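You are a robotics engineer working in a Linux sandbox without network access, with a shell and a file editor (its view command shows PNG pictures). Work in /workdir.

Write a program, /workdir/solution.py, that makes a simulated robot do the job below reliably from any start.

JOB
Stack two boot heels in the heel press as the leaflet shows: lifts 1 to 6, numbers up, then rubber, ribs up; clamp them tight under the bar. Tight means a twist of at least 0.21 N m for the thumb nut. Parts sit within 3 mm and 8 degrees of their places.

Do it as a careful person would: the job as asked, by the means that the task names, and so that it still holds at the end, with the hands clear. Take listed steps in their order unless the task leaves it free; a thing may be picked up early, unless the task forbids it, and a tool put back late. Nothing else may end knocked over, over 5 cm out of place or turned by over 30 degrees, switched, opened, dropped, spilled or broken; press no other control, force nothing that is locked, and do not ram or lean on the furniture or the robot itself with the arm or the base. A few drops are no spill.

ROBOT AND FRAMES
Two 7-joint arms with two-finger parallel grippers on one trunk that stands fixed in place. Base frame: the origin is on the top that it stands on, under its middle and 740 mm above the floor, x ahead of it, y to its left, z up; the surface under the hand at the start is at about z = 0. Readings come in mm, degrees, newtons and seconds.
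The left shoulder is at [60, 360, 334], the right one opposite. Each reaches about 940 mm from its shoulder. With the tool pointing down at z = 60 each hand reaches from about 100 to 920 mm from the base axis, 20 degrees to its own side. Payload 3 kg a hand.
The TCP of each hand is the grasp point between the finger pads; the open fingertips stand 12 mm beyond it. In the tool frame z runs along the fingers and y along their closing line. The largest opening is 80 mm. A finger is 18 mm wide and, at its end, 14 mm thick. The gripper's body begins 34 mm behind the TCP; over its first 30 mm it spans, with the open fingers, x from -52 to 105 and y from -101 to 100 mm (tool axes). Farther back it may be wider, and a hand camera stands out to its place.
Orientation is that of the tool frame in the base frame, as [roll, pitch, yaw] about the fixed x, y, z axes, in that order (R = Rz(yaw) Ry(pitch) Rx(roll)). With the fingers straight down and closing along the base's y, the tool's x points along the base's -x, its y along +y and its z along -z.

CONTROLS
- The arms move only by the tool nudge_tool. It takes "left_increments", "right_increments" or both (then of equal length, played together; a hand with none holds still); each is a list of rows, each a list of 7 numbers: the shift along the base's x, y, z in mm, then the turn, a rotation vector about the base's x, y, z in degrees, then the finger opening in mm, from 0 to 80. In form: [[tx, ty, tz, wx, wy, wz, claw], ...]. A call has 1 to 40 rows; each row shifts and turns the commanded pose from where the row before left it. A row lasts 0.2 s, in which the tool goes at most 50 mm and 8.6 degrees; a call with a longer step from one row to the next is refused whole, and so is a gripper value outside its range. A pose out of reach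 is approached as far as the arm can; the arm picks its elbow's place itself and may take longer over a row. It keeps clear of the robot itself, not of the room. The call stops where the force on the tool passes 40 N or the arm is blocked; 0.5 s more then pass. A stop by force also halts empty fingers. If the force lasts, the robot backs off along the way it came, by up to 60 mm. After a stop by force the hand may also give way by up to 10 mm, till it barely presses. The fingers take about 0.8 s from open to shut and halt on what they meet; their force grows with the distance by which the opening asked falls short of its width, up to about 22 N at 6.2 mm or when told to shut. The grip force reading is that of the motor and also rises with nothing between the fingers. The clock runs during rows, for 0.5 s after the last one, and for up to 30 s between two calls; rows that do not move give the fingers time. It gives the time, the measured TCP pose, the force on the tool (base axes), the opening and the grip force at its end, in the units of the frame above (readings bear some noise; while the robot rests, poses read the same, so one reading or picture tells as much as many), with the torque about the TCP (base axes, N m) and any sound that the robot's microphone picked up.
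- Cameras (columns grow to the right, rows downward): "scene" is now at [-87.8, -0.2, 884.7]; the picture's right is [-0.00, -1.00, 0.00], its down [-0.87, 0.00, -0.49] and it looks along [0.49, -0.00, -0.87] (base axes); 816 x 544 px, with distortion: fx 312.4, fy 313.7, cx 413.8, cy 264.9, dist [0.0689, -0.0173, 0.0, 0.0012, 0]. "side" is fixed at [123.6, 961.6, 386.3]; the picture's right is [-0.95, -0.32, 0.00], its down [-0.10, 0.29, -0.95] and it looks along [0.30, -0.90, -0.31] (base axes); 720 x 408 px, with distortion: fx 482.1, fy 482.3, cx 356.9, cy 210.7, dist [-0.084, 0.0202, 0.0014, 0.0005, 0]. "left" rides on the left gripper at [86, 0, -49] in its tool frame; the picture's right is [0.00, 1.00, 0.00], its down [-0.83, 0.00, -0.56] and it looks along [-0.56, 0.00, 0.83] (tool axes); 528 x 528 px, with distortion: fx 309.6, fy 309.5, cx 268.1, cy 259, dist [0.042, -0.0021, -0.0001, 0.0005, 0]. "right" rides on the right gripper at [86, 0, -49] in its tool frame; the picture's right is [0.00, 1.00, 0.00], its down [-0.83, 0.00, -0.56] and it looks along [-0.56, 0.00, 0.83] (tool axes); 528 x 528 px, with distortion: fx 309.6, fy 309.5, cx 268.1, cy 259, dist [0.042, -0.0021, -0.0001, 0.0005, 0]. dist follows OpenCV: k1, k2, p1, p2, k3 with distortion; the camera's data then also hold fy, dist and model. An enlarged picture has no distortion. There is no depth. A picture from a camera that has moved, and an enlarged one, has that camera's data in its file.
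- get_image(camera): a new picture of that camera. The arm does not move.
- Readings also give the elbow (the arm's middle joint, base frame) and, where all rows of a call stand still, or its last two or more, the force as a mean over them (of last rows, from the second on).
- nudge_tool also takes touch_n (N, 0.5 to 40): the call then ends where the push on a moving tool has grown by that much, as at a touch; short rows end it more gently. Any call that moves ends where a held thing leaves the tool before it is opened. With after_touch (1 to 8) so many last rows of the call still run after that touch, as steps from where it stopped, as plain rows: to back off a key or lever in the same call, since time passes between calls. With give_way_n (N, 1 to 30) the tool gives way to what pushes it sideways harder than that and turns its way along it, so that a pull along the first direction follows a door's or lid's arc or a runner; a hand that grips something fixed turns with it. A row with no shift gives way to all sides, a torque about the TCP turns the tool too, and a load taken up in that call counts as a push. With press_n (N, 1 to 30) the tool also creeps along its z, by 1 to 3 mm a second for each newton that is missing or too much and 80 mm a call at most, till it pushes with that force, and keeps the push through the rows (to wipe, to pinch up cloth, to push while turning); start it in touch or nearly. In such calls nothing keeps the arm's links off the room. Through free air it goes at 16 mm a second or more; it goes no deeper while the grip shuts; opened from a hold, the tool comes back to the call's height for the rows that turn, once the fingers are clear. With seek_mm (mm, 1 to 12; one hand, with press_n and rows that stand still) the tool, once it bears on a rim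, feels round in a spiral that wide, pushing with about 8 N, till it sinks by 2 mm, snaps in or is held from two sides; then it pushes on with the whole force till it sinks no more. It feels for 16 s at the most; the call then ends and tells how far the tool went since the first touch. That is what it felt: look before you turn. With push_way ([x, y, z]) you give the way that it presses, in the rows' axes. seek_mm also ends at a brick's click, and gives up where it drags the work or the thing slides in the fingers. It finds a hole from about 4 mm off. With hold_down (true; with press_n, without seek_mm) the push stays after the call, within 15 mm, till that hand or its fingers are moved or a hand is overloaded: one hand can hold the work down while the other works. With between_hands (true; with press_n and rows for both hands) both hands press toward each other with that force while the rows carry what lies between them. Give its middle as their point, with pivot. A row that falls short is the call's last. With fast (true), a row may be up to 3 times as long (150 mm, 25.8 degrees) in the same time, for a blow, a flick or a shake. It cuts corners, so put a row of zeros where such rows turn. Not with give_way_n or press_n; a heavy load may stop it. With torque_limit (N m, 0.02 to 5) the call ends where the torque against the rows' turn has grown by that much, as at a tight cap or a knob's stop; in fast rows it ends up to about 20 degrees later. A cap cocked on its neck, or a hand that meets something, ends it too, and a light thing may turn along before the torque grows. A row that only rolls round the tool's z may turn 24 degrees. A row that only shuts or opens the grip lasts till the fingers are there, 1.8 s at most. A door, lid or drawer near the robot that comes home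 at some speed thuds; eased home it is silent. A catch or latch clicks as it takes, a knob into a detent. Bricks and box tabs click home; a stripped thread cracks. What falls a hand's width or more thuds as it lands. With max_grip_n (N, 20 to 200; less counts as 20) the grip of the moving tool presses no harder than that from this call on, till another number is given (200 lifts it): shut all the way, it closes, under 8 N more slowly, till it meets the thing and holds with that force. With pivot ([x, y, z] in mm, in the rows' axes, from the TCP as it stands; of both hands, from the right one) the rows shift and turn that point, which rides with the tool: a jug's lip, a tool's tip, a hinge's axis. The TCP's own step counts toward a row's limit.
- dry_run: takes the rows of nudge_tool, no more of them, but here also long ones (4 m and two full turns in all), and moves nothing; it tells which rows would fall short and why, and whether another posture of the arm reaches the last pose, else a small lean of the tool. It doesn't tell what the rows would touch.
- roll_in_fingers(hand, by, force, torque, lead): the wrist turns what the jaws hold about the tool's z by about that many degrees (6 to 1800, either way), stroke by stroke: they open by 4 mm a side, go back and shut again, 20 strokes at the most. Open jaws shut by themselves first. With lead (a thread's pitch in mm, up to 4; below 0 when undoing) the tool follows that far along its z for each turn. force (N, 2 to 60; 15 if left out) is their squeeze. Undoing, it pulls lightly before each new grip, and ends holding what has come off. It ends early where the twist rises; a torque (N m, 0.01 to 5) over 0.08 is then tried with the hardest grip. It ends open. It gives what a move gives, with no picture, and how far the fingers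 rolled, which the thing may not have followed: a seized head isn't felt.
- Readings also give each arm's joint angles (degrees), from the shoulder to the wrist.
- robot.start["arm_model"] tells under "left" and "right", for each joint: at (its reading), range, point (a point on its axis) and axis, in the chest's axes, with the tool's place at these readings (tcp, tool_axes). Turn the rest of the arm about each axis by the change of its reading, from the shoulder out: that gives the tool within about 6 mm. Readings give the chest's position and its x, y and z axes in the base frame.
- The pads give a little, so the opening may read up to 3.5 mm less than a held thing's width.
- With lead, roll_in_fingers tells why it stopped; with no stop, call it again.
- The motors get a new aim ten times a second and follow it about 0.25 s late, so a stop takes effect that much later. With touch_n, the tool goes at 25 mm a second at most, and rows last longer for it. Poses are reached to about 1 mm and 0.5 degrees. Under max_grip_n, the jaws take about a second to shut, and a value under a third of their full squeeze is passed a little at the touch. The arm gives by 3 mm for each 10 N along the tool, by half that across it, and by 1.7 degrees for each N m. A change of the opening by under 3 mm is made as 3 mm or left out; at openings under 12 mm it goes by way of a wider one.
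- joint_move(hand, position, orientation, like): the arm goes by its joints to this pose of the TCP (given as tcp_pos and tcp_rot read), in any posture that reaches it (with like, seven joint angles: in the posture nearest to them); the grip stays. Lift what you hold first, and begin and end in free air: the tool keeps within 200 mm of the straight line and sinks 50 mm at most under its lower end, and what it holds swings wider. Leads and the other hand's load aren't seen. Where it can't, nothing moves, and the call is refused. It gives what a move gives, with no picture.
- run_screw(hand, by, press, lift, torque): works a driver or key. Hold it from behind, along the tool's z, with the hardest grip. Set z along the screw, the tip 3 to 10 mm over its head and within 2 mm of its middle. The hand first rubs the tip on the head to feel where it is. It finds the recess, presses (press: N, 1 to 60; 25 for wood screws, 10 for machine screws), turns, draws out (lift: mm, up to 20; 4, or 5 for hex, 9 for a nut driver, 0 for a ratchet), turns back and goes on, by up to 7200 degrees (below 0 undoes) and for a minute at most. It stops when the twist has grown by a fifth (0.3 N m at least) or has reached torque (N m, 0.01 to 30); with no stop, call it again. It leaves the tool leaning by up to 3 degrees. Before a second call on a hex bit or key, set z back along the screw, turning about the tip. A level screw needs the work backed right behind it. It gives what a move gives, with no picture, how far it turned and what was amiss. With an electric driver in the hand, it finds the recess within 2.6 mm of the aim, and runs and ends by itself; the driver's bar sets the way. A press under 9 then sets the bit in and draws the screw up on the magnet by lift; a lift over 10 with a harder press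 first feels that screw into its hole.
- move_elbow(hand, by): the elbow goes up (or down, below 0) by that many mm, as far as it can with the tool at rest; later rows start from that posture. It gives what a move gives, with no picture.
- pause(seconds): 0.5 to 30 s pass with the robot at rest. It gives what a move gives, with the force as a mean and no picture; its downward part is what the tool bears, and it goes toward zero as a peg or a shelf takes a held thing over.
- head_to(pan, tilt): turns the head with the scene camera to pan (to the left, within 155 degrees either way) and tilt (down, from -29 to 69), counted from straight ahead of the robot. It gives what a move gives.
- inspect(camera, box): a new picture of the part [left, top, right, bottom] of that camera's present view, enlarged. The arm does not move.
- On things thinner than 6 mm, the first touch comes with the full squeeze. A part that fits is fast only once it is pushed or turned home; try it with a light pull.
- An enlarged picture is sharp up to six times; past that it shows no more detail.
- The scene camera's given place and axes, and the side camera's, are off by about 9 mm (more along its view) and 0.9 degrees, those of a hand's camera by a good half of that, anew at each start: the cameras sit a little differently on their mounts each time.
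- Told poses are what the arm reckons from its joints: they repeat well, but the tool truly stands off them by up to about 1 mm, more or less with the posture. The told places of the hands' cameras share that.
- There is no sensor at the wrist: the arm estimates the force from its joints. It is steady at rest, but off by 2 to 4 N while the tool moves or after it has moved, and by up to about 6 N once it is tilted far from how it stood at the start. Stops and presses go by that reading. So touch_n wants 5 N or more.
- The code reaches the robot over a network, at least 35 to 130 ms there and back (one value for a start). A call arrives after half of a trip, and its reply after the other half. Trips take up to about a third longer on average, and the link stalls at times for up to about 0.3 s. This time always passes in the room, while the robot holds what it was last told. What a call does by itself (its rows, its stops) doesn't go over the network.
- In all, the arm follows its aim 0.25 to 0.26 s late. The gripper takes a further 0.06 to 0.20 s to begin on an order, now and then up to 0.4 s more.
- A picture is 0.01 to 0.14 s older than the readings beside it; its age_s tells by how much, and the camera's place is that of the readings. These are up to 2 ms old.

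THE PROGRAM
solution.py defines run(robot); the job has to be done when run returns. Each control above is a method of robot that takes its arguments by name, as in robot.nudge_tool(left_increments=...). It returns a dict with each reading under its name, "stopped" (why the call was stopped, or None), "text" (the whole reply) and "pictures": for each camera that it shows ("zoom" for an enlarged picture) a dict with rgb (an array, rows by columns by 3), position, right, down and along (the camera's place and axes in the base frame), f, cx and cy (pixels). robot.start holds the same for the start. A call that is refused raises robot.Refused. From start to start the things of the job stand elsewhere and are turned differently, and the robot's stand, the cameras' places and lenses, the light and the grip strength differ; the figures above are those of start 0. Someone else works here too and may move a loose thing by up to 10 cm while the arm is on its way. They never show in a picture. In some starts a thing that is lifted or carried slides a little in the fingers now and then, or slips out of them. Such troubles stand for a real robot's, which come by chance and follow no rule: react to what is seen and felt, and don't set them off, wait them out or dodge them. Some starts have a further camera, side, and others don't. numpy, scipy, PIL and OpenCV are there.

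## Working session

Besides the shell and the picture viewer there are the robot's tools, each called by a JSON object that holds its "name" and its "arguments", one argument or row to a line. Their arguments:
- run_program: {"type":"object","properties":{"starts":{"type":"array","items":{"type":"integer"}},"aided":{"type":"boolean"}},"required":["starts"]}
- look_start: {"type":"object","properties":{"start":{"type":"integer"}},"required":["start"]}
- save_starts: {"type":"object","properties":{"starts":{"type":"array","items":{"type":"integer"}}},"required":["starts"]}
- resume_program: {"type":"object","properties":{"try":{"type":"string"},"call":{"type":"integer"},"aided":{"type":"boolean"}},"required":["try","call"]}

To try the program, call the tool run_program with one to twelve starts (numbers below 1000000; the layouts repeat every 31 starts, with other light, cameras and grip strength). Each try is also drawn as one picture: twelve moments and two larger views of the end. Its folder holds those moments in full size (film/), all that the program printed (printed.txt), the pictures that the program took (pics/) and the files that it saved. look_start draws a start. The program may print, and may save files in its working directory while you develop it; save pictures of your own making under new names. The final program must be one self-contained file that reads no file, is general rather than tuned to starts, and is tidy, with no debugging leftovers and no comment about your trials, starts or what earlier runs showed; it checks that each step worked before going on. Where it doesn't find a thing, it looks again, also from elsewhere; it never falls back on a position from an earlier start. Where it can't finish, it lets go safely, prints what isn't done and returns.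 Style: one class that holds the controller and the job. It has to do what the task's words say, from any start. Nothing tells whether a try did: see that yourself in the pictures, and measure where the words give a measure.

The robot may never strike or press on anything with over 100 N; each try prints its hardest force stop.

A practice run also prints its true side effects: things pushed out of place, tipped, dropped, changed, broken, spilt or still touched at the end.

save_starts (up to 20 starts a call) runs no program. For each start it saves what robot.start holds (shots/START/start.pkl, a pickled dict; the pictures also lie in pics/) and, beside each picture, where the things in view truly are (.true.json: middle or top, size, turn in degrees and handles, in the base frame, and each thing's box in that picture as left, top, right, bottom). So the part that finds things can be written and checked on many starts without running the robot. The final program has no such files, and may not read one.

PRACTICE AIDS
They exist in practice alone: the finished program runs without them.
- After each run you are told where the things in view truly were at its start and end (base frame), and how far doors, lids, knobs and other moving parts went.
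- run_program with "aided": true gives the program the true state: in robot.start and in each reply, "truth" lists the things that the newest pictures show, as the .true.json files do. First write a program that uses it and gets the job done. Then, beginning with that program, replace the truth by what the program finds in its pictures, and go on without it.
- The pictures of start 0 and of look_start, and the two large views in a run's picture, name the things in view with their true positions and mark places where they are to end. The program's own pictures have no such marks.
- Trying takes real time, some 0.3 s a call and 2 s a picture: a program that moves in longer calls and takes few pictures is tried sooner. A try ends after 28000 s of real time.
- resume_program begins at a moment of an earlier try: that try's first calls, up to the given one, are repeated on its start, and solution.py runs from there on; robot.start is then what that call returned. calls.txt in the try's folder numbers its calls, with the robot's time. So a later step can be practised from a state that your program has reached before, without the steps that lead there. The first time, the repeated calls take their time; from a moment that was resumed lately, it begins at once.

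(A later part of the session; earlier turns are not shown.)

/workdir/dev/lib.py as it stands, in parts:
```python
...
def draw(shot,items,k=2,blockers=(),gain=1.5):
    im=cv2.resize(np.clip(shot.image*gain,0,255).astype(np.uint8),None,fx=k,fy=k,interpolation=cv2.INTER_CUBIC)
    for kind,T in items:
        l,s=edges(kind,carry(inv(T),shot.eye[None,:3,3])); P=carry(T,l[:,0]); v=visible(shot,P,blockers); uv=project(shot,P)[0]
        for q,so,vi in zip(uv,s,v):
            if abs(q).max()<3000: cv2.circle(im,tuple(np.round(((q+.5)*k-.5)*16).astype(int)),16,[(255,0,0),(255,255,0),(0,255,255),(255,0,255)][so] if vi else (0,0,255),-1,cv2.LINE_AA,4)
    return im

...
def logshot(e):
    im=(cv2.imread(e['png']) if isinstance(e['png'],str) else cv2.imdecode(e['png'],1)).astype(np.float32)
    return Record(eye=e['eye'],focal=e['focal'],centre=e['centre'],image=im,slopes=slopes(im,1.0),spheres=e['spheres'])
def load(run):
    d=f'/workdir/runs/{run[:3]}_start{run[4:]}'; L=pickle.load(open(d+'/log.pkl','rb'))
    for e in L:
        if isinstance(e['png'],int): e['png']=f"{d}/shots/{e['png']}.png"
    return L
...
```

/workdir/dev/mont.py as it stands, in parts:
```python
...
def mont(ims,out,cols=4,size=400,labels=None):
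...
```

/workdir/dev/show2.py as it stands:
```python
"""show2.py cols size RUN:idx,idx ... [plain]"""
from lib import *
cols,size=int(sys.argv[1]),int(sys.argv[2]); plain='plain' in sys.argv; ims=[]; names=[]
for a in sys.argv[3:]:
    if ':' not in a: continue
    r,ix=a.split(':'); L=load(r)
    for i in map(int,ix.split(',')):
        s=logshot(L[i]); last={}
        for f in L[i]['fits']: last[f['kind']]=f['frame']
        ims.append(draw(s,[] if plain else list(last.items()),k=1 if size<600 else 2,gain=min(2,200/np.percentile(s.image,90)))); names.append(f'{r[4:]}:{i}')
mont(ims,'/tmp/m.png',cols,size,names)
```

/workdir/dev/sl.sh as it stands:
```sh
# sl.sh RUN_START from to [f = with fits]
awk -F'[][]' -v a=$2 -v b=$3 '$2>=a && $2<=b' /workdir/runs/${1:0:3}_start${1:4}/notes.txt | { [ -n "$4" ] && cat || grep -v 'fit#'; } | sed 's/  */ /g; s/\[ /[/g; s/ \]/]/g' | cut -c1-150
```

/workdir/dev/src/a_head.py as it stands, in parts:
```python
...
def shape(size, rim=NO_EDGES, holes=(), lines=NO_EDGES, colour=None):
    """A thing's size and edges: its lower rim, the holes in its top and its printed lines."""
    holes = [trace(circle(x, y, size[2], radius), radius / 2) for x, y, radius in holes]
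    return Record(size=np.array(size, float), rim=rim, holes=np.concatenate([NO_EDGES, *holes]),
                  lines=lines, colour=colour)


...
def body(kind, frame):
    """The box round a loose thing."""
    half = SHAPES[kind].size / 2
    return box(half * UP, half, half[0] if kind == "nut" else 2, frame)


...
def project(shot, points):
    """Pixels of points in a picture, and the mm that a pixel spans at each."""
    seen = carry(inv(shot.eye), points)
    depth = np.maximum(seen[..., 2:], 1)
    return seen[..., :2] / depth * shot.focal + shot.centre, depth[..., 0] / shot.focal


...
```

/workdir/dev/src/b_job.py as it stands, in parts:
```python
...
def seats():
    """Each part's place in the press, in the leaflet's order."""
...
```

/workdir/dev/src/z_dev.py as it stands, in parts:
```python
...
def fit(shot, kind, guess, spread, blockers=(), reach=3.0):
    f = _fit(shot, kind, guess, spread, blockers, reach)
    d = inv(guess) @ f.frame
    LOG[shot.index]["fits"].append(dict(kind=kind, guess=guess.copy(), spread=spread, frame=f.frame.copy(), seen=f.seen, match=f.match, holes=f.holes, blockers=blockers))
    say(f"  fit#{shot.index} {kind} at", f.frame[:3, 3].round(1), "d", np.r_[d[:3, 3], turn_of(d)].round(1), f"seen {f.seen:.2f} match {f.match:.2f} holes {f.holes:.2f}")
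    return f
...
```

```bash
cd /workdir/dev; grep -E "fit#.* press" /workdir/runs/037_start41/notes.txt | head -16 | cut -c1-140;  grep -E -B3 "TROUBLE" /workdir/runs/037_start41/notes.txt | grep -E "fit#|TROUBLE" | head -12 | cut -c1-140; grep plan /workdir/runs/037_start41/notes.txt | head -5
```

```text
[9]   fit#1 press at [190.6 277.4   0.9] d [ 0.9  1.3  0.9  1.1 -0.7  0.6] seen 1.00 match 0.18 holes 0.00
[10]   fit#2 press at [217.7 412.7   8.5] d [ 2.9 -3.5  8.5 -0.7  0.2  0.5] seen 0.50 match 0.96 holes 0.00
[14]   fit#4 press at [245.3 401.6  -5.6] d [-1.1 -0.9 -5.6 -0.1 -0.2 -0.6] seen 0.96 match 0.95 holes 0.00
[17]   fit#5 press at [243.8 401.2  -6. ] d [ 1.5 -0.3 -6.   0.1 -0.1  0.3] seen 0.99 match 0.93 holes 0.00
[20]   fit#6 press at [243.9 400.1  -5.8] d [ 0.6 -0.  -5.8  0.2  0.1  0.4] seen 1.00 match 0.94 holes 0.00
[26]   fit#7 press at [242.3 398.8  -9.7] d [ 2.3  0.  -9.7  0.3  0.4  0.2] seen 1.00 match 0.95 holes 0.00
[29]   fit#8 press at [242.8 397.7  -8.8] d [ 1.3  0.8 -8.8  0.2  0.6  0.2] seen 1.00 match 0.93 holes 0.00
[36]   fit#9 press at [243.7 397.2  -8.7] d [-0.4 -0.3 -8.7  0.2  0.7  0.2] seen 1.00 match 0.96 holes 0.00
[40]   fit#10 press at [218.6 412.8   7. ] d [ 3.8 -1.8  7.  -0.  -0.   0.3] seen 0.26 match 0.95 holes 0.00
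[73]   fit#24 press at [243.9 399.4  -0. ] d [-0.9  0.6 -0.  -0.   0.   0. ] seen 1.00 match 0.98 holes 0.00
[93]   fit#33 press at [243.9 399.7  -0.2] d [ 0.7 -0.  -0.1 -0.   0.  -0. ] seen 1.00 match 0.98 holes 0.00
[111]   fit#42 press at [243.9 399.6  -0.2] d [-0.9 -1.  -0.1 -0.   0.  -0. ] seen 1.00 match 0.98 holes 0.00
[129]   fit#51 press at [243.9 399.5  -0.2] d [-0.9 -1.   0.1 -0.   0.  -0. ] seen 1.00 match 0.98 holes 0.00
[147]   fit#60 press at [243.8 399.6  -0.2] d [ 0.9  0.9 -0.  -0.   0.  -0. ] seen 1.00 match 0.98 holes 0.00
[164]   fit#69 press at [243.9 399.5   0. ] d [ 1.1 -0.9  0.2 -0.   0.   0. ] seen 1.00 match 0.98 holes 0.00
[182]   fit#78 press at [243.7 399.4  -0.4] d [-0.8  0.8 -0.4 -0.   0.   0. ] seen 1.00 match 0.98 holes 0.00
[64]   fit#23 lift 1 at [462.6 159.3  -0.3] d [ 1.   4.7 -0.3 -0.  -0.  -1.9] seen 1.00 match 0.28 holes 0.12
[64]   fit#23 lift 1 at [462.  152.    9.6] d [ 2.1 -0.8 -0.7 -0.9 -0.7 -2.3] seen 1.00 match 0.64 holes 0.12
[64] TROUBLE the lift 1 is no longer where it lay
[86]   fit#32 lift 1 at [459.5 149.5   0.2] d [ 4.5  4.6  0.2  0.  -0.   1.7] seen 1.00 match 0.16 holes 0.12
[86]   fit#32 lift 1 at [467.1 151.6   3.3] d [ 1.4  6.3  2.2  2.6  1.  -4. ] seen 1.00 match 0.39 holes 0.00
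[86] TROUBLE the lift 1 is no longer where it lay
[105]   fit#41 lift 1 at [463.8 160.2   0.3] d [ 0.6  5.9  0.3  0.  -0.   2. ] seen 1.00 match 0.25 holes 0.00
[105]   fit#41 lift 1 at [465.7 150.5   5.6] d [ 4.1  4.4 -4.4  1.4  3.1 -1.8] seen 1.00 match 0.44 holes 0.23
[105] TROUBLE the lift 1 is no longer where it lay
[125]   fit#50 lift 1 at [459.8 148.   -0.2] d [ 5.7  1.4 -0.2 -0.   0.   1.8] seen 1.00 match 0.34 holes 0.15
[125]   fit#50 lift 1 at [470.5 148.8   1.2] d [ -0.9   5.7  -2.4 -13.    3.8   2.5] seen 1.00 match 1.00 holes 1.00
[125] TROUBLE the lift 1 has shifted
[58] plan lift 1 1 [447.58 162.99] right 1.90 0 carry [380. 159.] [-8.  8. 90.] [ 0. -0.]
[82] plan lift 1 1 [447.58 162.98] left 2.36 0 carry [380. 159.] [ 0. 20.  0.] [ 0. -0.]
[102] plan lift 1 1 [447.57 162.97] left 1.95 0 carry [380. 160.] [-8.  8. 90.] [ 0. -0.]
[120] plan lift 1 1 [447.58 162.97] right 2.42 1 carry [380. 160.] [ 16.  16. -89.] [0. 0.]
[138] plan lift 1 1 [447.58 162.98] right 3.59 1 carry [380. 160.] [ 0. 20.  0.] [ 0. -0.]
```

```bash
cd /workdir/dev; python3 - <<'E'
from lib import *
L=load('037_46')
P=np.array([[530,202,14.]]); out=[]
for i,e in enumerate(L):
    if 323<e['call']<384:
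        s=logshot(e); px=project(s,P)[0][0]
        if (px>20).all() and (px<np.array(s.image.shape[1::-1])-20).all(): out.append((i,e['cam'],px.round().tolist()))
print(out)
E
python3 - <<'E'
import cv2
im=cv2.imread('/workdir/runs/037_start46/film.png'); print(im.shape)
h=im.shape[0]; cv2.imwrite('/tmp/f.png',im[int(h*0.6):])
E
```

```text
[(94, 'scene', [302.0, 103.0]), (95, 'scene', [673.0, 156.0]), (96, 'scene', [387.0, 184.0]), (108, 'left', [465.0, 238.0]), (109, 'left', [162.0, 387.0])]
(1000, 1280, 3)
```

View /tmp/f.png

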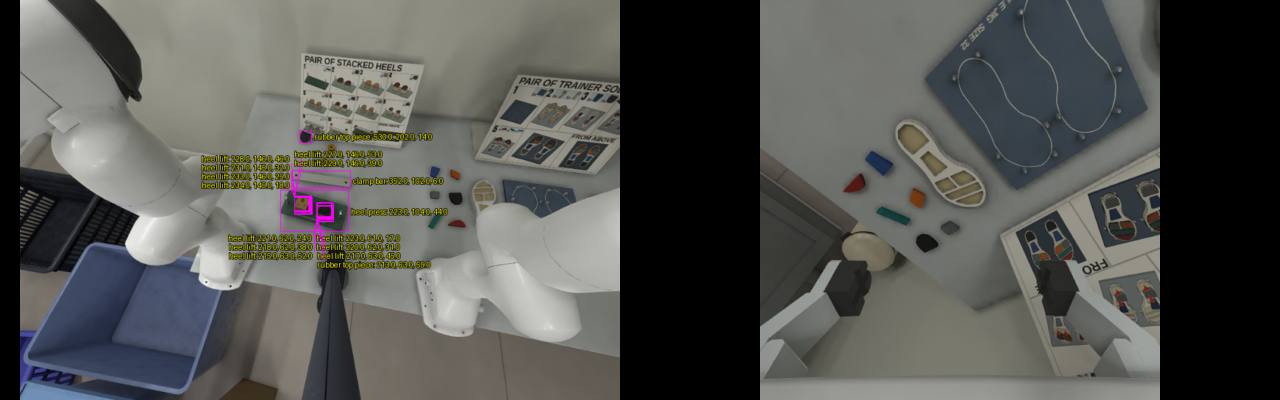

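```bash
cd /workdir/dev; python3 show2.py 2 600 037_46:96,108 plain
```

```text
(no output)
```

View /tmp/m.png

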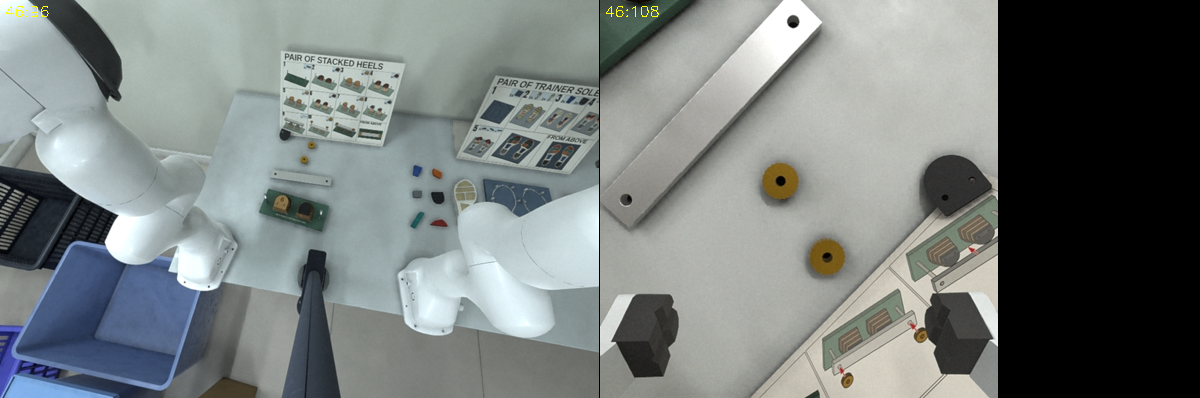

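```bash
cd /workdir/dev; grep -E "fit#.* nut at|TROUBLE|plan nut|seated nut|thread" /workdir/runs/037_start42/notes.txt | awk -F'[][]' '$2>=390 && $2<=600' | sed 's/  */ /g' | cut -c1-130 | head -50
```

```text
[393] fit#104 nut at [439.4 54.8 0. ] d [-0.7 -0. 0. -0. -0. 0. ] seen 1.00 match 1.00 holes 1.00
[397] TROUBLE the nut slipped out of the fingers
[406] fit#107 nut at [385.6 63.7 -0. ] d [-0.4 -0.7 -0. 0. -0. 0. ] seen 1.00 match 0.95 holes 1.00
[409] fit#110 nut at [431. 46.5 -0. ] d [ 1. 0.1 -0. 0. -0. -0.1] seen 1.00 match 0.97 holes 1.00
[409] fit#110 nut at [385.6 63.6 -0. ] d [-0.4 -0.8 -0. 0. -0. 0.1] seen 1.00 match 0.95 holes 1.00
[411] plan nut 1 [430.99 46.48] left 1.31 0 direct [193. -30.] [ 0. 15. 0.] [0. 0.]
[415] fit#113 nut at [430.5 45.1 0.1] d [-0.5 -0.6 0.1 0. -0. -0. ] seen 1.00 match 0.97 holes 1.00
[422] fit#114 nut at [193.1 -30.9 117.5] d [ 0.1 -0.4 -0.1 0. -0.1 -0. ] seen 0.93 match 0.98 holes 0.92
[424] fit#115 nut at [191.8 -30. 99.4] d [-0.1 -0.1 -0.1 0. -0. 0. ] seen 0.93 match 0.96 holes 0.92
[427] fit#116 nut at [192. -30.6 80.4] d [-0.1 0.2 -0.2 0. -0.1 -0. ] seen 0.93 match 0.93 holes 0.85
[427] thread [0.04 0.17 7.52] 0.93 0.00
[430] fit#117 nut at [192.7 -31.3 79.4] d [-3.7 0.7 -1.8 0.4 -1.4 -0. ] seen 1.00 match 0.97 holes 0.92
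[430] seated nut [-3.67 0.72 -1.82] [ 0.4 -1.36 -0. ] 0.97 0.92
[433] fit#118 nut at [192.3 -39. 82.1] d [ 0.9 -0.7 0.6 0.7 0.8 -0. ] seen 1.00 match 0.31 holes 0.08
[433] seated nut [ 0.89 -0.74 0.58] [ 0.7 0.77 -0. ] 0.31 0.08
[440] fit#121 nut at [385.6 63.6 -0. ] d [-0.4 0.8 -0. 0. -0. 0.2] seen 1.00 match 0.95 holes 1.00
[443] fit#124 nut at [385.6 63.7 -0. ] d [-0.4 0.8 -0. 0. -0. 0.1] seen 1.00 match 0.95 holes 1.00
[480] fit#135 nut at [384.9 63.6 0. ] d [ 0.9 0.8 0. -0. -0. -0.2] seen 1.00 match 0.90 holes 1.00
[493] fit#139 nut at [385. 63.4 0. ] d [-1. 0.5 0. 0. 0. -0. ] seen 1.00 match 0.87 holes 1.00
[501] TROUBLE the nut is not to be seen
[505] fit#142 nut at [192.5 -30.6 80.7] d [ 0.5 -0.5 -0.9 0.4 0.5 0. ] seen 1.00 match 1.00 holes 0.92
[505] seated nut [ 0.5 -0.48 -0.87] [0.38 0.47 0. ] 1.00 0.92
[512] fit#145 nut at [385.6 63.7 -0. ] d [-0.4 0.5 -0. 0. -0. 0.1] seen 1.00 match 0.95 holes 1.00
[515] fit#148 nut at [385.6 63.6 -0. ] d [-0.4 0.4 -0. 0. -0. 0. ] seen 1.00 match 0.93 holes 1.00
[517] plan nut -1 [385.59 63.57] right 0.43 0 direct [190. 165.] [0. 0. 0.] [0. 0.]
[521] fit#151 nut at [385.2 63.3 -0.1] d [-0.4 -0.3 -0.1 -0. -0. -0. ] seen 1.00 match 0.95 holes 1.00
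[528] fit#152 nut at [189.4 165.9 121.7] d [ 1.5 0.3 0.2 0. -0. -0. ] seen 1.00 match 0.82 holes 1.00
[530] fit#153 nut at [149.3 164.7 122. ] d [-0.4 0.2 -0.2 0. -0. -0. ] seen 1.00 match 0.84 holes 1.00
[532] fit#154 nut at [190.5 166.6 98.4] d [ 0.5 -0.2 -0. 0. -0. -0. ] seen 1.00 match 0.89 holes 1.00
[535] fit#155 nut at [190.2 166.6 80.6] d [ 0.1 -0. -0. -0. -0.1 -0. ] seen 1.00 match 0.82 holes 1.00
[535] thread [ 0.83 -0.23 7.85] 0.82 0.00
[538] fit#156 nut at [190.3 166.3 80.5] d [-0.5 -0.3 -0.2 0. -0.1 0. ] seen 1.00 match 0.93 holes 1.00
[538] seated nut [-0.49 -0.33 -0.22] [ 0. -0.09 0. ] 0.93 1.00
[544] fit#158 nut at [192.4 -29.7 80.4] d [ 0.3 0.2 0.1 -0. 0. 0. ] seen 1.00 match 0.93 holes 1.00
[547] fit#159 nut at [192.1 -29.4 80.4] d [-0.3 -0.4 0.1 -0. 0. 0. ] seen 1.00 match 0.85 holes 1.00
[564] fit#160 nut at [192.9 -29.6 78.6] d [ 0.2 -0.1 0. 0. 0. -0. ] seen 1.00 match 0.95 holes 1.00
[581] fit#161 nut at [192.7 -29.8 77. ] d [ 0.2 -0.2 0. 0. 0. 0. ] seen 1.00 match 0.92 holes 1.00
[598] fit#162 nut at [192.7 -29.7 75.1] d [-0.1 0.9 -0.2 0. 0. -0. ] seen 1.00 match 0.92 holes 1.00
```

```bash
cd /workdir/dev; bash sl.sh 037_42 420 434 f | grep "fit#.*press"; echo; bash sl.sh 037_34 514 521 f | cut -c1-125; echo; bash sl.sh 037_34 382 392; echo; bash sl.sh 037_61 478 486; echo; bash sl.sh 037_61 913 919;  echo; bash sl.sh 037_66 372 376 f
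```

```text
[422] fit#114 press at [196.1 67.9 0.] d [0.5 -1.4 0.1 0. -0. 0.1] seen 0.25 match 0.86 holes 0.00
[424] fit#115 press at [196.7 67.1 0.1] d [0.8 0.5 0.1 -0. -0. -0.2] seen 0.17 match 0.99 holes 0.00
[430] fit#117 press at [196.6 63.1 0.2] d [4. -0.2 0.1 0. 0. 0.1] seen 0.24 match 0.84 holes 0.00
[433] fit#118 press at [197.3 60. 0.5] d [3.1 0.7 0.3 0. 0. 0.2] seen 0.34 match 0.95 holes 0.00

[514] joint r t908 [224.2 189.4 135.3] q [72 21 2 122 -1 37 -97] [-2. 0. 2. 0. -1. -0. 0.] F [1. -1.3 -1.5] w 28.60 
[515] nudge r t908 [224.2 189.4 135.1] q [72 21 1 122 -1 37 -96] F [1. -0.7 -1.2] w 28.60 
[516] fit#136 nut at [223.7 188. 121.7] d [0.2 1. -0. -0. -0.1 -0.] seen 0.92 match 0.89 holes 1.00
[516] fit#136 press at [229.1 287.5 0.7] d [-0.3 -0.4 0. 0. 0. -0.1] seen 0.17 match 0.55 holes 0.00
[516] fit#136 press at [229.1 287.4 0.7] d [-0.2 1. -0. 0. -0. -1.] seen 0.18 match 0.52 holes 0.00
[517] nudge r t910 [184.4 188.8 134.8] q [74 19 3 125 -2 36 -92] F [-0.1 0.7 -1.] w 28.60 
[518] fit#137 nut at [183.8 187.2 121.3] d [0.1 0.2 -0. -0. -0.1 -0.] seen 0.90 match 0.87 holes 1.00
[518] fit#137 press at [229. 287.1 0.7] d [0.1 -0.6 -0. 0. 0. -0.] seen 0.13 match 0.98 holes 0.00
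[518] fit#137 press at [174.6 244.4 1.] d [0.3 -1.9 0.3 0. 0. 0.9] seen 0.23 match 0.23 holes 0.00
[519] nudge r t913 [264.5 190. 135.2] q [68 23 2 120 -1 38 -100] F [1. 0.6 -1.4] w 28.60 
[520] fit#138 nut at [263.9 188.6 121.7] d [0.1 -0.1 -0. 0. -0.1 -0.] seen 0.92 match 0.88 holes 1.00
[520] fit#138 press at [232.2 287.8 0.6] d [-0.6 2.6 -0.1 0. -0. -1.3] seen 0.24 match 0.58 holes 0.00
[520] fit#138 press at [232.1 287.9 0.6] d [-1. 3. -0.1 0. -0. -1.3] seen 0.24 match 0.55 holes 0.00
[520] TROUBLE the press is out of sight
[521] joint r t916 [420.7 281.2 133.1] q [58 46 3 79 -3 55 -178] [-2. 0. 3. -0. -3. -0. 1.] F [-0.1 -0.7 -1.2] w 28.60 

[382] nudge r t677 [225.2 245.1 87.5] q [57 38 16 103 12 48 60] F [1.2 1.5 0.] w 39.20 
[384] nudge r t679 [224.7 245.7 83.2] q [56 39 16 103 14 49 58] F [0.8 -0.2 0.] w 39.20 
[385] nudge r t680 [224.6 246. 76.7] q [56 40 16 102 14 48 58] F [-0.8 -1.2 4.6] w 39.20 
[386] nudge r t682 [224.8 246.4 76.6] q [56 40 16 102 14 49 58] F [-1.3 -3.1 11.4] w 39.20 
[387] thread [-0.82 0.09 2.12] 0.96 0.00
[388] nudge r t683 [224.1 244.4 84.5] q [55 38 16 103 14 49 59] F [1.5 0.9 -1.3] w 39.20 
[388] TROUBLE the right hand did not get there (out of reach)
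[389] nudge r t685 [224.5 244.9 134.9] q [55 33 17 103 14 54 60] F [1. 0.2 0.] w 39.20 
[390] joint r t687 [403.1 47.4 132.7] q [45 24 3 115 4 61 11] [-1. 0. 1. -0. -1. 0. 0.] F [-0.5 -0.5 -0.8] w 39.20 
[391] nudge r t689 [377.5 29.4 45.3] q [46 30 4 121 4 48 11] F [1. -0.5 0.5] w 39.20 
[392] nudge r t691 [368.9 23.7 17.5] q [46 33 4 122 4 44 11] F [1.9 1.2 -0.3] w 39.20 stopped in row 10 (right hand): the force on the tool changed by

[478] nudge l t924 [376.6 220.9 16.] q [45 25 -9 144 -43 47 -16] F [0.8 -0.5 1.4] w 33.80 
[479] nudge l t927 [373.4 114.1 134.8] q [50 13 0 135 -29 69 -23] F [0.5 0.2 -2.] w 33.80 
[480] joint l t931 [431.5 409. 194.3] q [70 27 -95 143 56 86 19] [0. -1. -0. 0. -1. -0. 0.] F [1.2 -0.4 -1.6] w 33.80 
[481] joint l t933 [231.3 409. 133.9] q [73 72 -96 169 69 114 -16] [1. -3. -1. 0. -1. -3. 1.] F [0.2 0.8 -2.4] w 33.80 
[482] nudge l t934 [231.8 409.3 134.2] q [72 72 -96 169 69 114 -16] F [0.7 0.5 -2.5] w 33.80 
[484] nudge l t935 [202. 414.4 134.7] q [71 72 -97 172 66 112 -21] F [2. -1. -2.1] w 33.80 
[484] TROUBLE the left hand did not get there (out of reach)
[485] joint l t938 [402.2 414.5 195.] q [74 34 -101 146 58 91 14] [0. -0. -0. 0. -0. -0. 0.] F [0.4 0. -1.7] w 33.80 
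[486] joint l t941 [374. 116.5 132.8] q [51 13 -2 135 -29 68 -23] [-1. 0. 1. -0. -0. -0. 0.] F [0.3 0.6 -1.5] w 33.80 

[913] nudge r t1722 [216.2 315.9 90.6] q [44 55 35 84 0 56 73] F [-0.9 -2. -0.4] w 28.80 
[914] nudge r t1724 [216.2 315.9 90.6] q [44 55 35 84 0 56 73] F [-1.3 1.5 -1.] w 35.80 
[914] twist 1 26 0.00 0.08
[915] nudge r t1726 [215.8 316.6 91.1] q [49 62 35 67 -8 76 55] F [0.3 0.7 -0.3] w 35.80 
[916] nudge r t1727 [216. 316.3 91.1] q [49 62 35 67 -8 76 55] F [1. -0.9 -0.1] w 28.40 
[917] nudge r t1728 [220.7 314.5 91.3] q [43 52 34 90 5 48 79] F [5.2 -6.1 0.7] w 28.40 
[917] TROUBLE the right hand did not get there (out of reach)
[918] nudge r t1730 [220.7 314.5 91.3] q [43 52 34 90 5 48 79] F [-0.8 0.4 -0.3] w 35.50 
[919] nudge r t1732 [215.8 316.8 135.] q [42 47 36 91 6 51 80] F [-1.8 1.3 -0.4] w 35.50 

[372] nudge l t622 [282.8 -166.6 135.4] q [45 23 18 122 21 40 70] F [-0.9 2. 0.] w 39.20 
[373] joint l t624 [243.8 48.7 134.7] q [46 -2 9 154 22 44 31] [-6. 0. 6. -0. 0. 0. -0.] F [-0.7 0.1 0.4] w 39.20 
[374] nudge l t625 [243.8 48.7 134.6] q [46 -2 9 154 22 44 31] F [-0.7 0.2 0.4] w 39.20 
[375] fit#111 rubber at [243.8 48.1 118.8] d [0.2 0.6 -0.3 0.3 -0.1 -0.1] seen 0.93 match 0.65 holes 0.73
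[375] fit#111 rubber at [244.6 47.9 117.1] d [0.1 0.7 -1.7 4.3 2.6 -2.3] seen 0.95 match 0.81 holes 0.23
[375] fit#111 rubber at [245.9 48.1 114.6] d [-0. -0.1 -0.2 3.2 1.3 1.1] seen 1.00 match 0.62 holes 0.35
[375] TROUBLE the rubber does not sit as it should in the fingers
[376] joint l t627 [279.6 -166.6 132.4] q [46 23 18 122 21 40 71] [0. 0. -0. -0. -0. 0. 0.] F [-1. 0.9 -1.8] w 39.20 
```

```bash
cd /workdir/dev; python3 - <<'E'
from lib import *
ims=[];names=[]
for r,ix in (('037_42',(117,118)),('037_34',(136,138)),('037_66',(111,))):
    L=load(r)
    for i in ix:
        s=logshot(L[i]); f=[f for f in L[i]['fits'] if f['kind']==('press' if r!='037_66' else 'rubber')][0]
        ims.append(draw(s,[(f['kind'],f['frame'])],k=1,blockers=f['blockers'],gain=min(2,200/np.percentile(s.image,90)))); names.append(f'{r}:{i}')
mont(ims,'/tmp/m.png',3,528,names)
E
```

```text
(no output)
```

View /tmp/m.png

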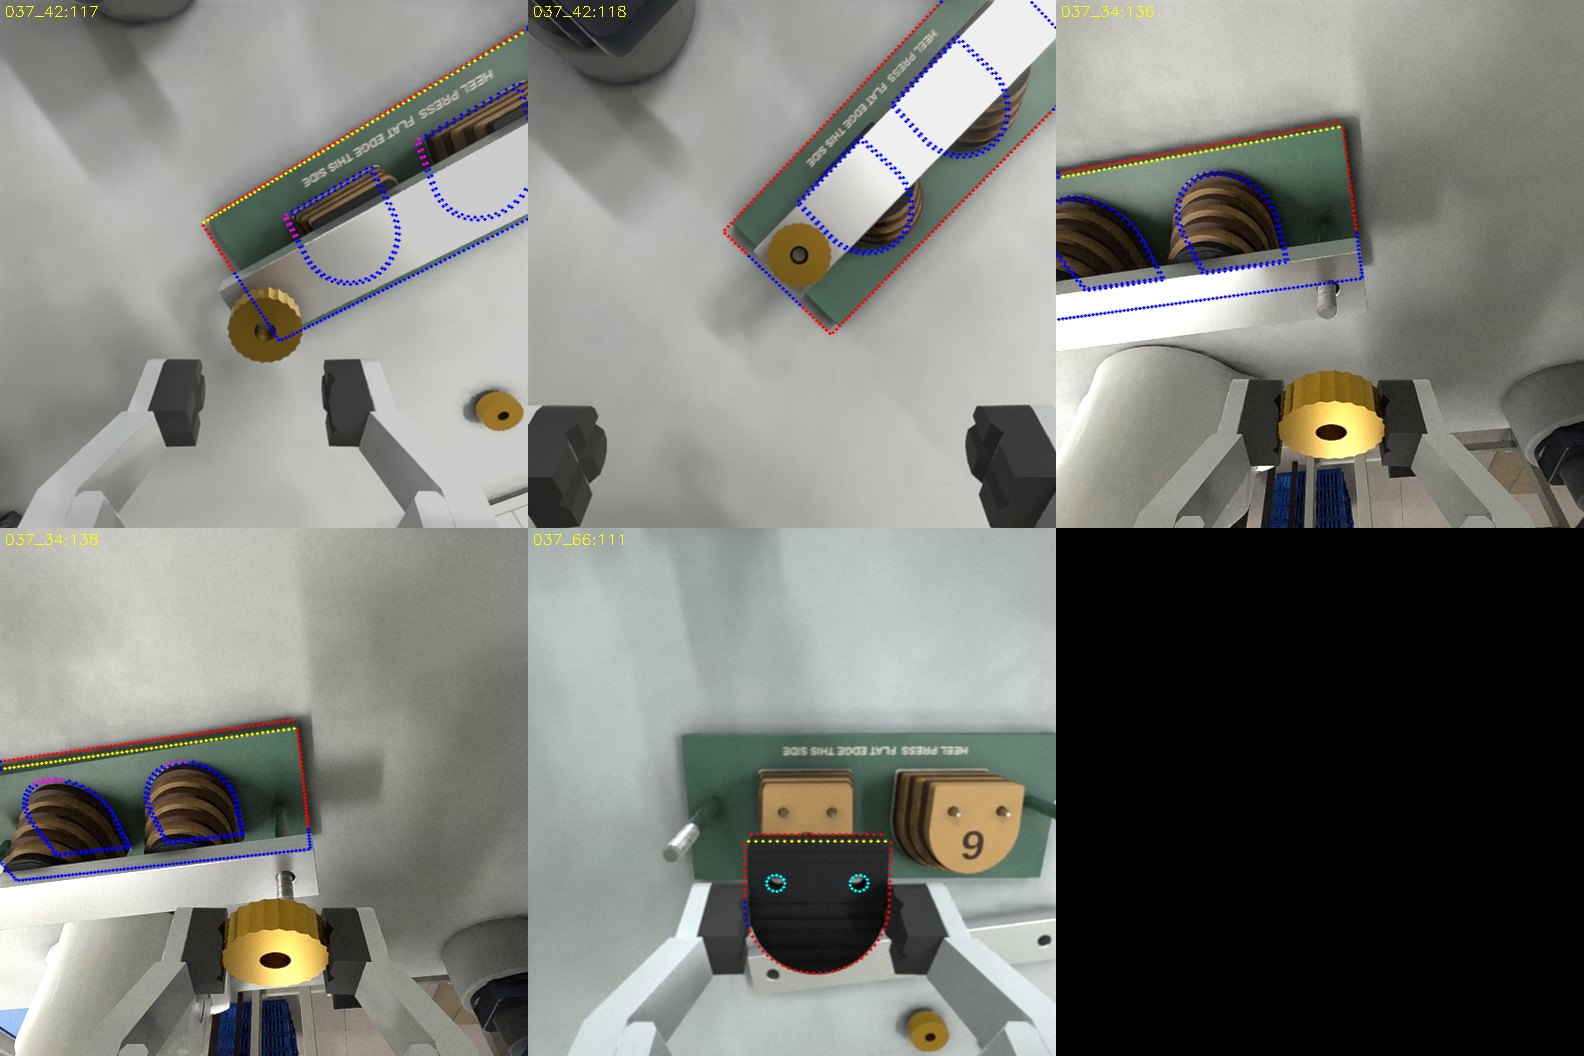

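```bash
cd /workdir/dev; cat > t.py <<'E'
from lib import *
B=[s for s in seats() if s.kind=='bar'][0].frame
for r in ('037_34','037_42','037_55','037_61','037_66','037_75','034_17','034_19','034_33','034_39','034_45','034_5'):
    L=load(r); o=[]
    for i,e in enumerate(L):
        k=[f['kind'] for f in e['fits']]
        if e['cam']=='scene' or k[:1]!=['nut'] or 'press' not in k or not 95<e['fits'][0]['frame'][2,3]<105: continue
        pf=[f for f in e['fits'] if f['kind']=='press'][0]; nut=e['fits'][0]['frame']
        later=[f for e2 in L[i:i+8] if e2['cam']==e['cam'] and [x['kind'] for x in e2['fits']][:2]==['press','nut'] for f in e2['fits'] if f['kind']=='nut' and norm((f['frame']-nut)[:2,3])<6 and f['match']>.8]
        if not later: continue
        s=logshot(e); b=fit(s,'bar',pf['guess']@B,(2,2,1,0,0,1),[body('nut',nut)])
        side=np.sign((inv(pf['guess'])@nut)[0,3]); T=later[0]['frame']
        ep=(inv(pf['frame'])@T)[:2,3]-(side*98,-6); eb=(inv(b.frame)@T)[:2,3]-(side*98,0)
        o.append(f"P{norm(ep):.1f}({pf['seen']:.2f},{pf['match']:.2f}) B{norm(eb):.1f}({b.seen:.2f},{b.match:.2f})")
    print(r,' | '.join(o))
E
python3 t.py
```

```text
037_34 P4.3(0.13,0.78) B1.5(0.45,0.89) | P3.6(0.12,0.85) B1.7(0.46,0.97) | P0.4(0.21,1.00) B1.1(0.34,0.95)
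037_42 P0.9(0.17,0.99) B1.3(0.42,0.93) | P0.7(0.12,0.94) B0.7(0.43,0.92)
037_55 P0.6(0.12,0.92) B1.4(0.43,0.95) | P0.8(0.12,0.90) B1.0(0.44,0.92) | P0.5(0.21,0.99) B0.3(0.36,0.95)
037_61 P0.7(0.19,0.99) B0.4(0.29,1.00) | P1.0(0.37,0.93) B0.6(0.74,0.96)
037_66 P0.6(0.15,0.94) B1.5(0.42,0.82) | P0.1(0.15,0.81) B2.4(0.39,0.82)
037_75 P0.6(0.12,0.98) B0.8(0.42,0.99) | P0.3(0.12,0.94) B0.5(0.42,0.95) | P2.1(0.17,0.64) B0.9(0.47,0.99)
034_17 P0.2(0.22,0.95) B0.2(0.62,0.97) | P0.3(0.20,1.00) B0.7(0.37,0.91)
034_19 P0.6(0.20,0.86) B0.6(0.54,0.97) | P0.4(0.15,0.95) B0.4(0.37,0.95)
034_33 P0.3(0.16,1.00) B1.1(0.41,0.90) | P0.9(0.22,0.99) B0.7(0.60,0.98)
034_39 P0.9(0.17,0.56) B0.3(0.49,0.99) | P0.8(0.16,0.91) B0.3(0.49,0.94)
034_45 P0.1(0.32,0.94) B0.7(0.45,0.85) | P0.9(0.12,1.00) B0.3(0.46,0.97)
034_5 P1.4(0.14,0.84) B0.6(0.48,0.83) | P1.6(0.14,0.76) B0.7(0.48,0.83) | P1.0(0.26,0.92) B0.8(0.47,0.98) | P0.8(0.15,1.00) B1.7(0.43,0.95) | P0.8(0.15,1.00) B1.7(0.43,0.93) | P0.6(0.15,1.00) B1.9(0.45,0.94)
```

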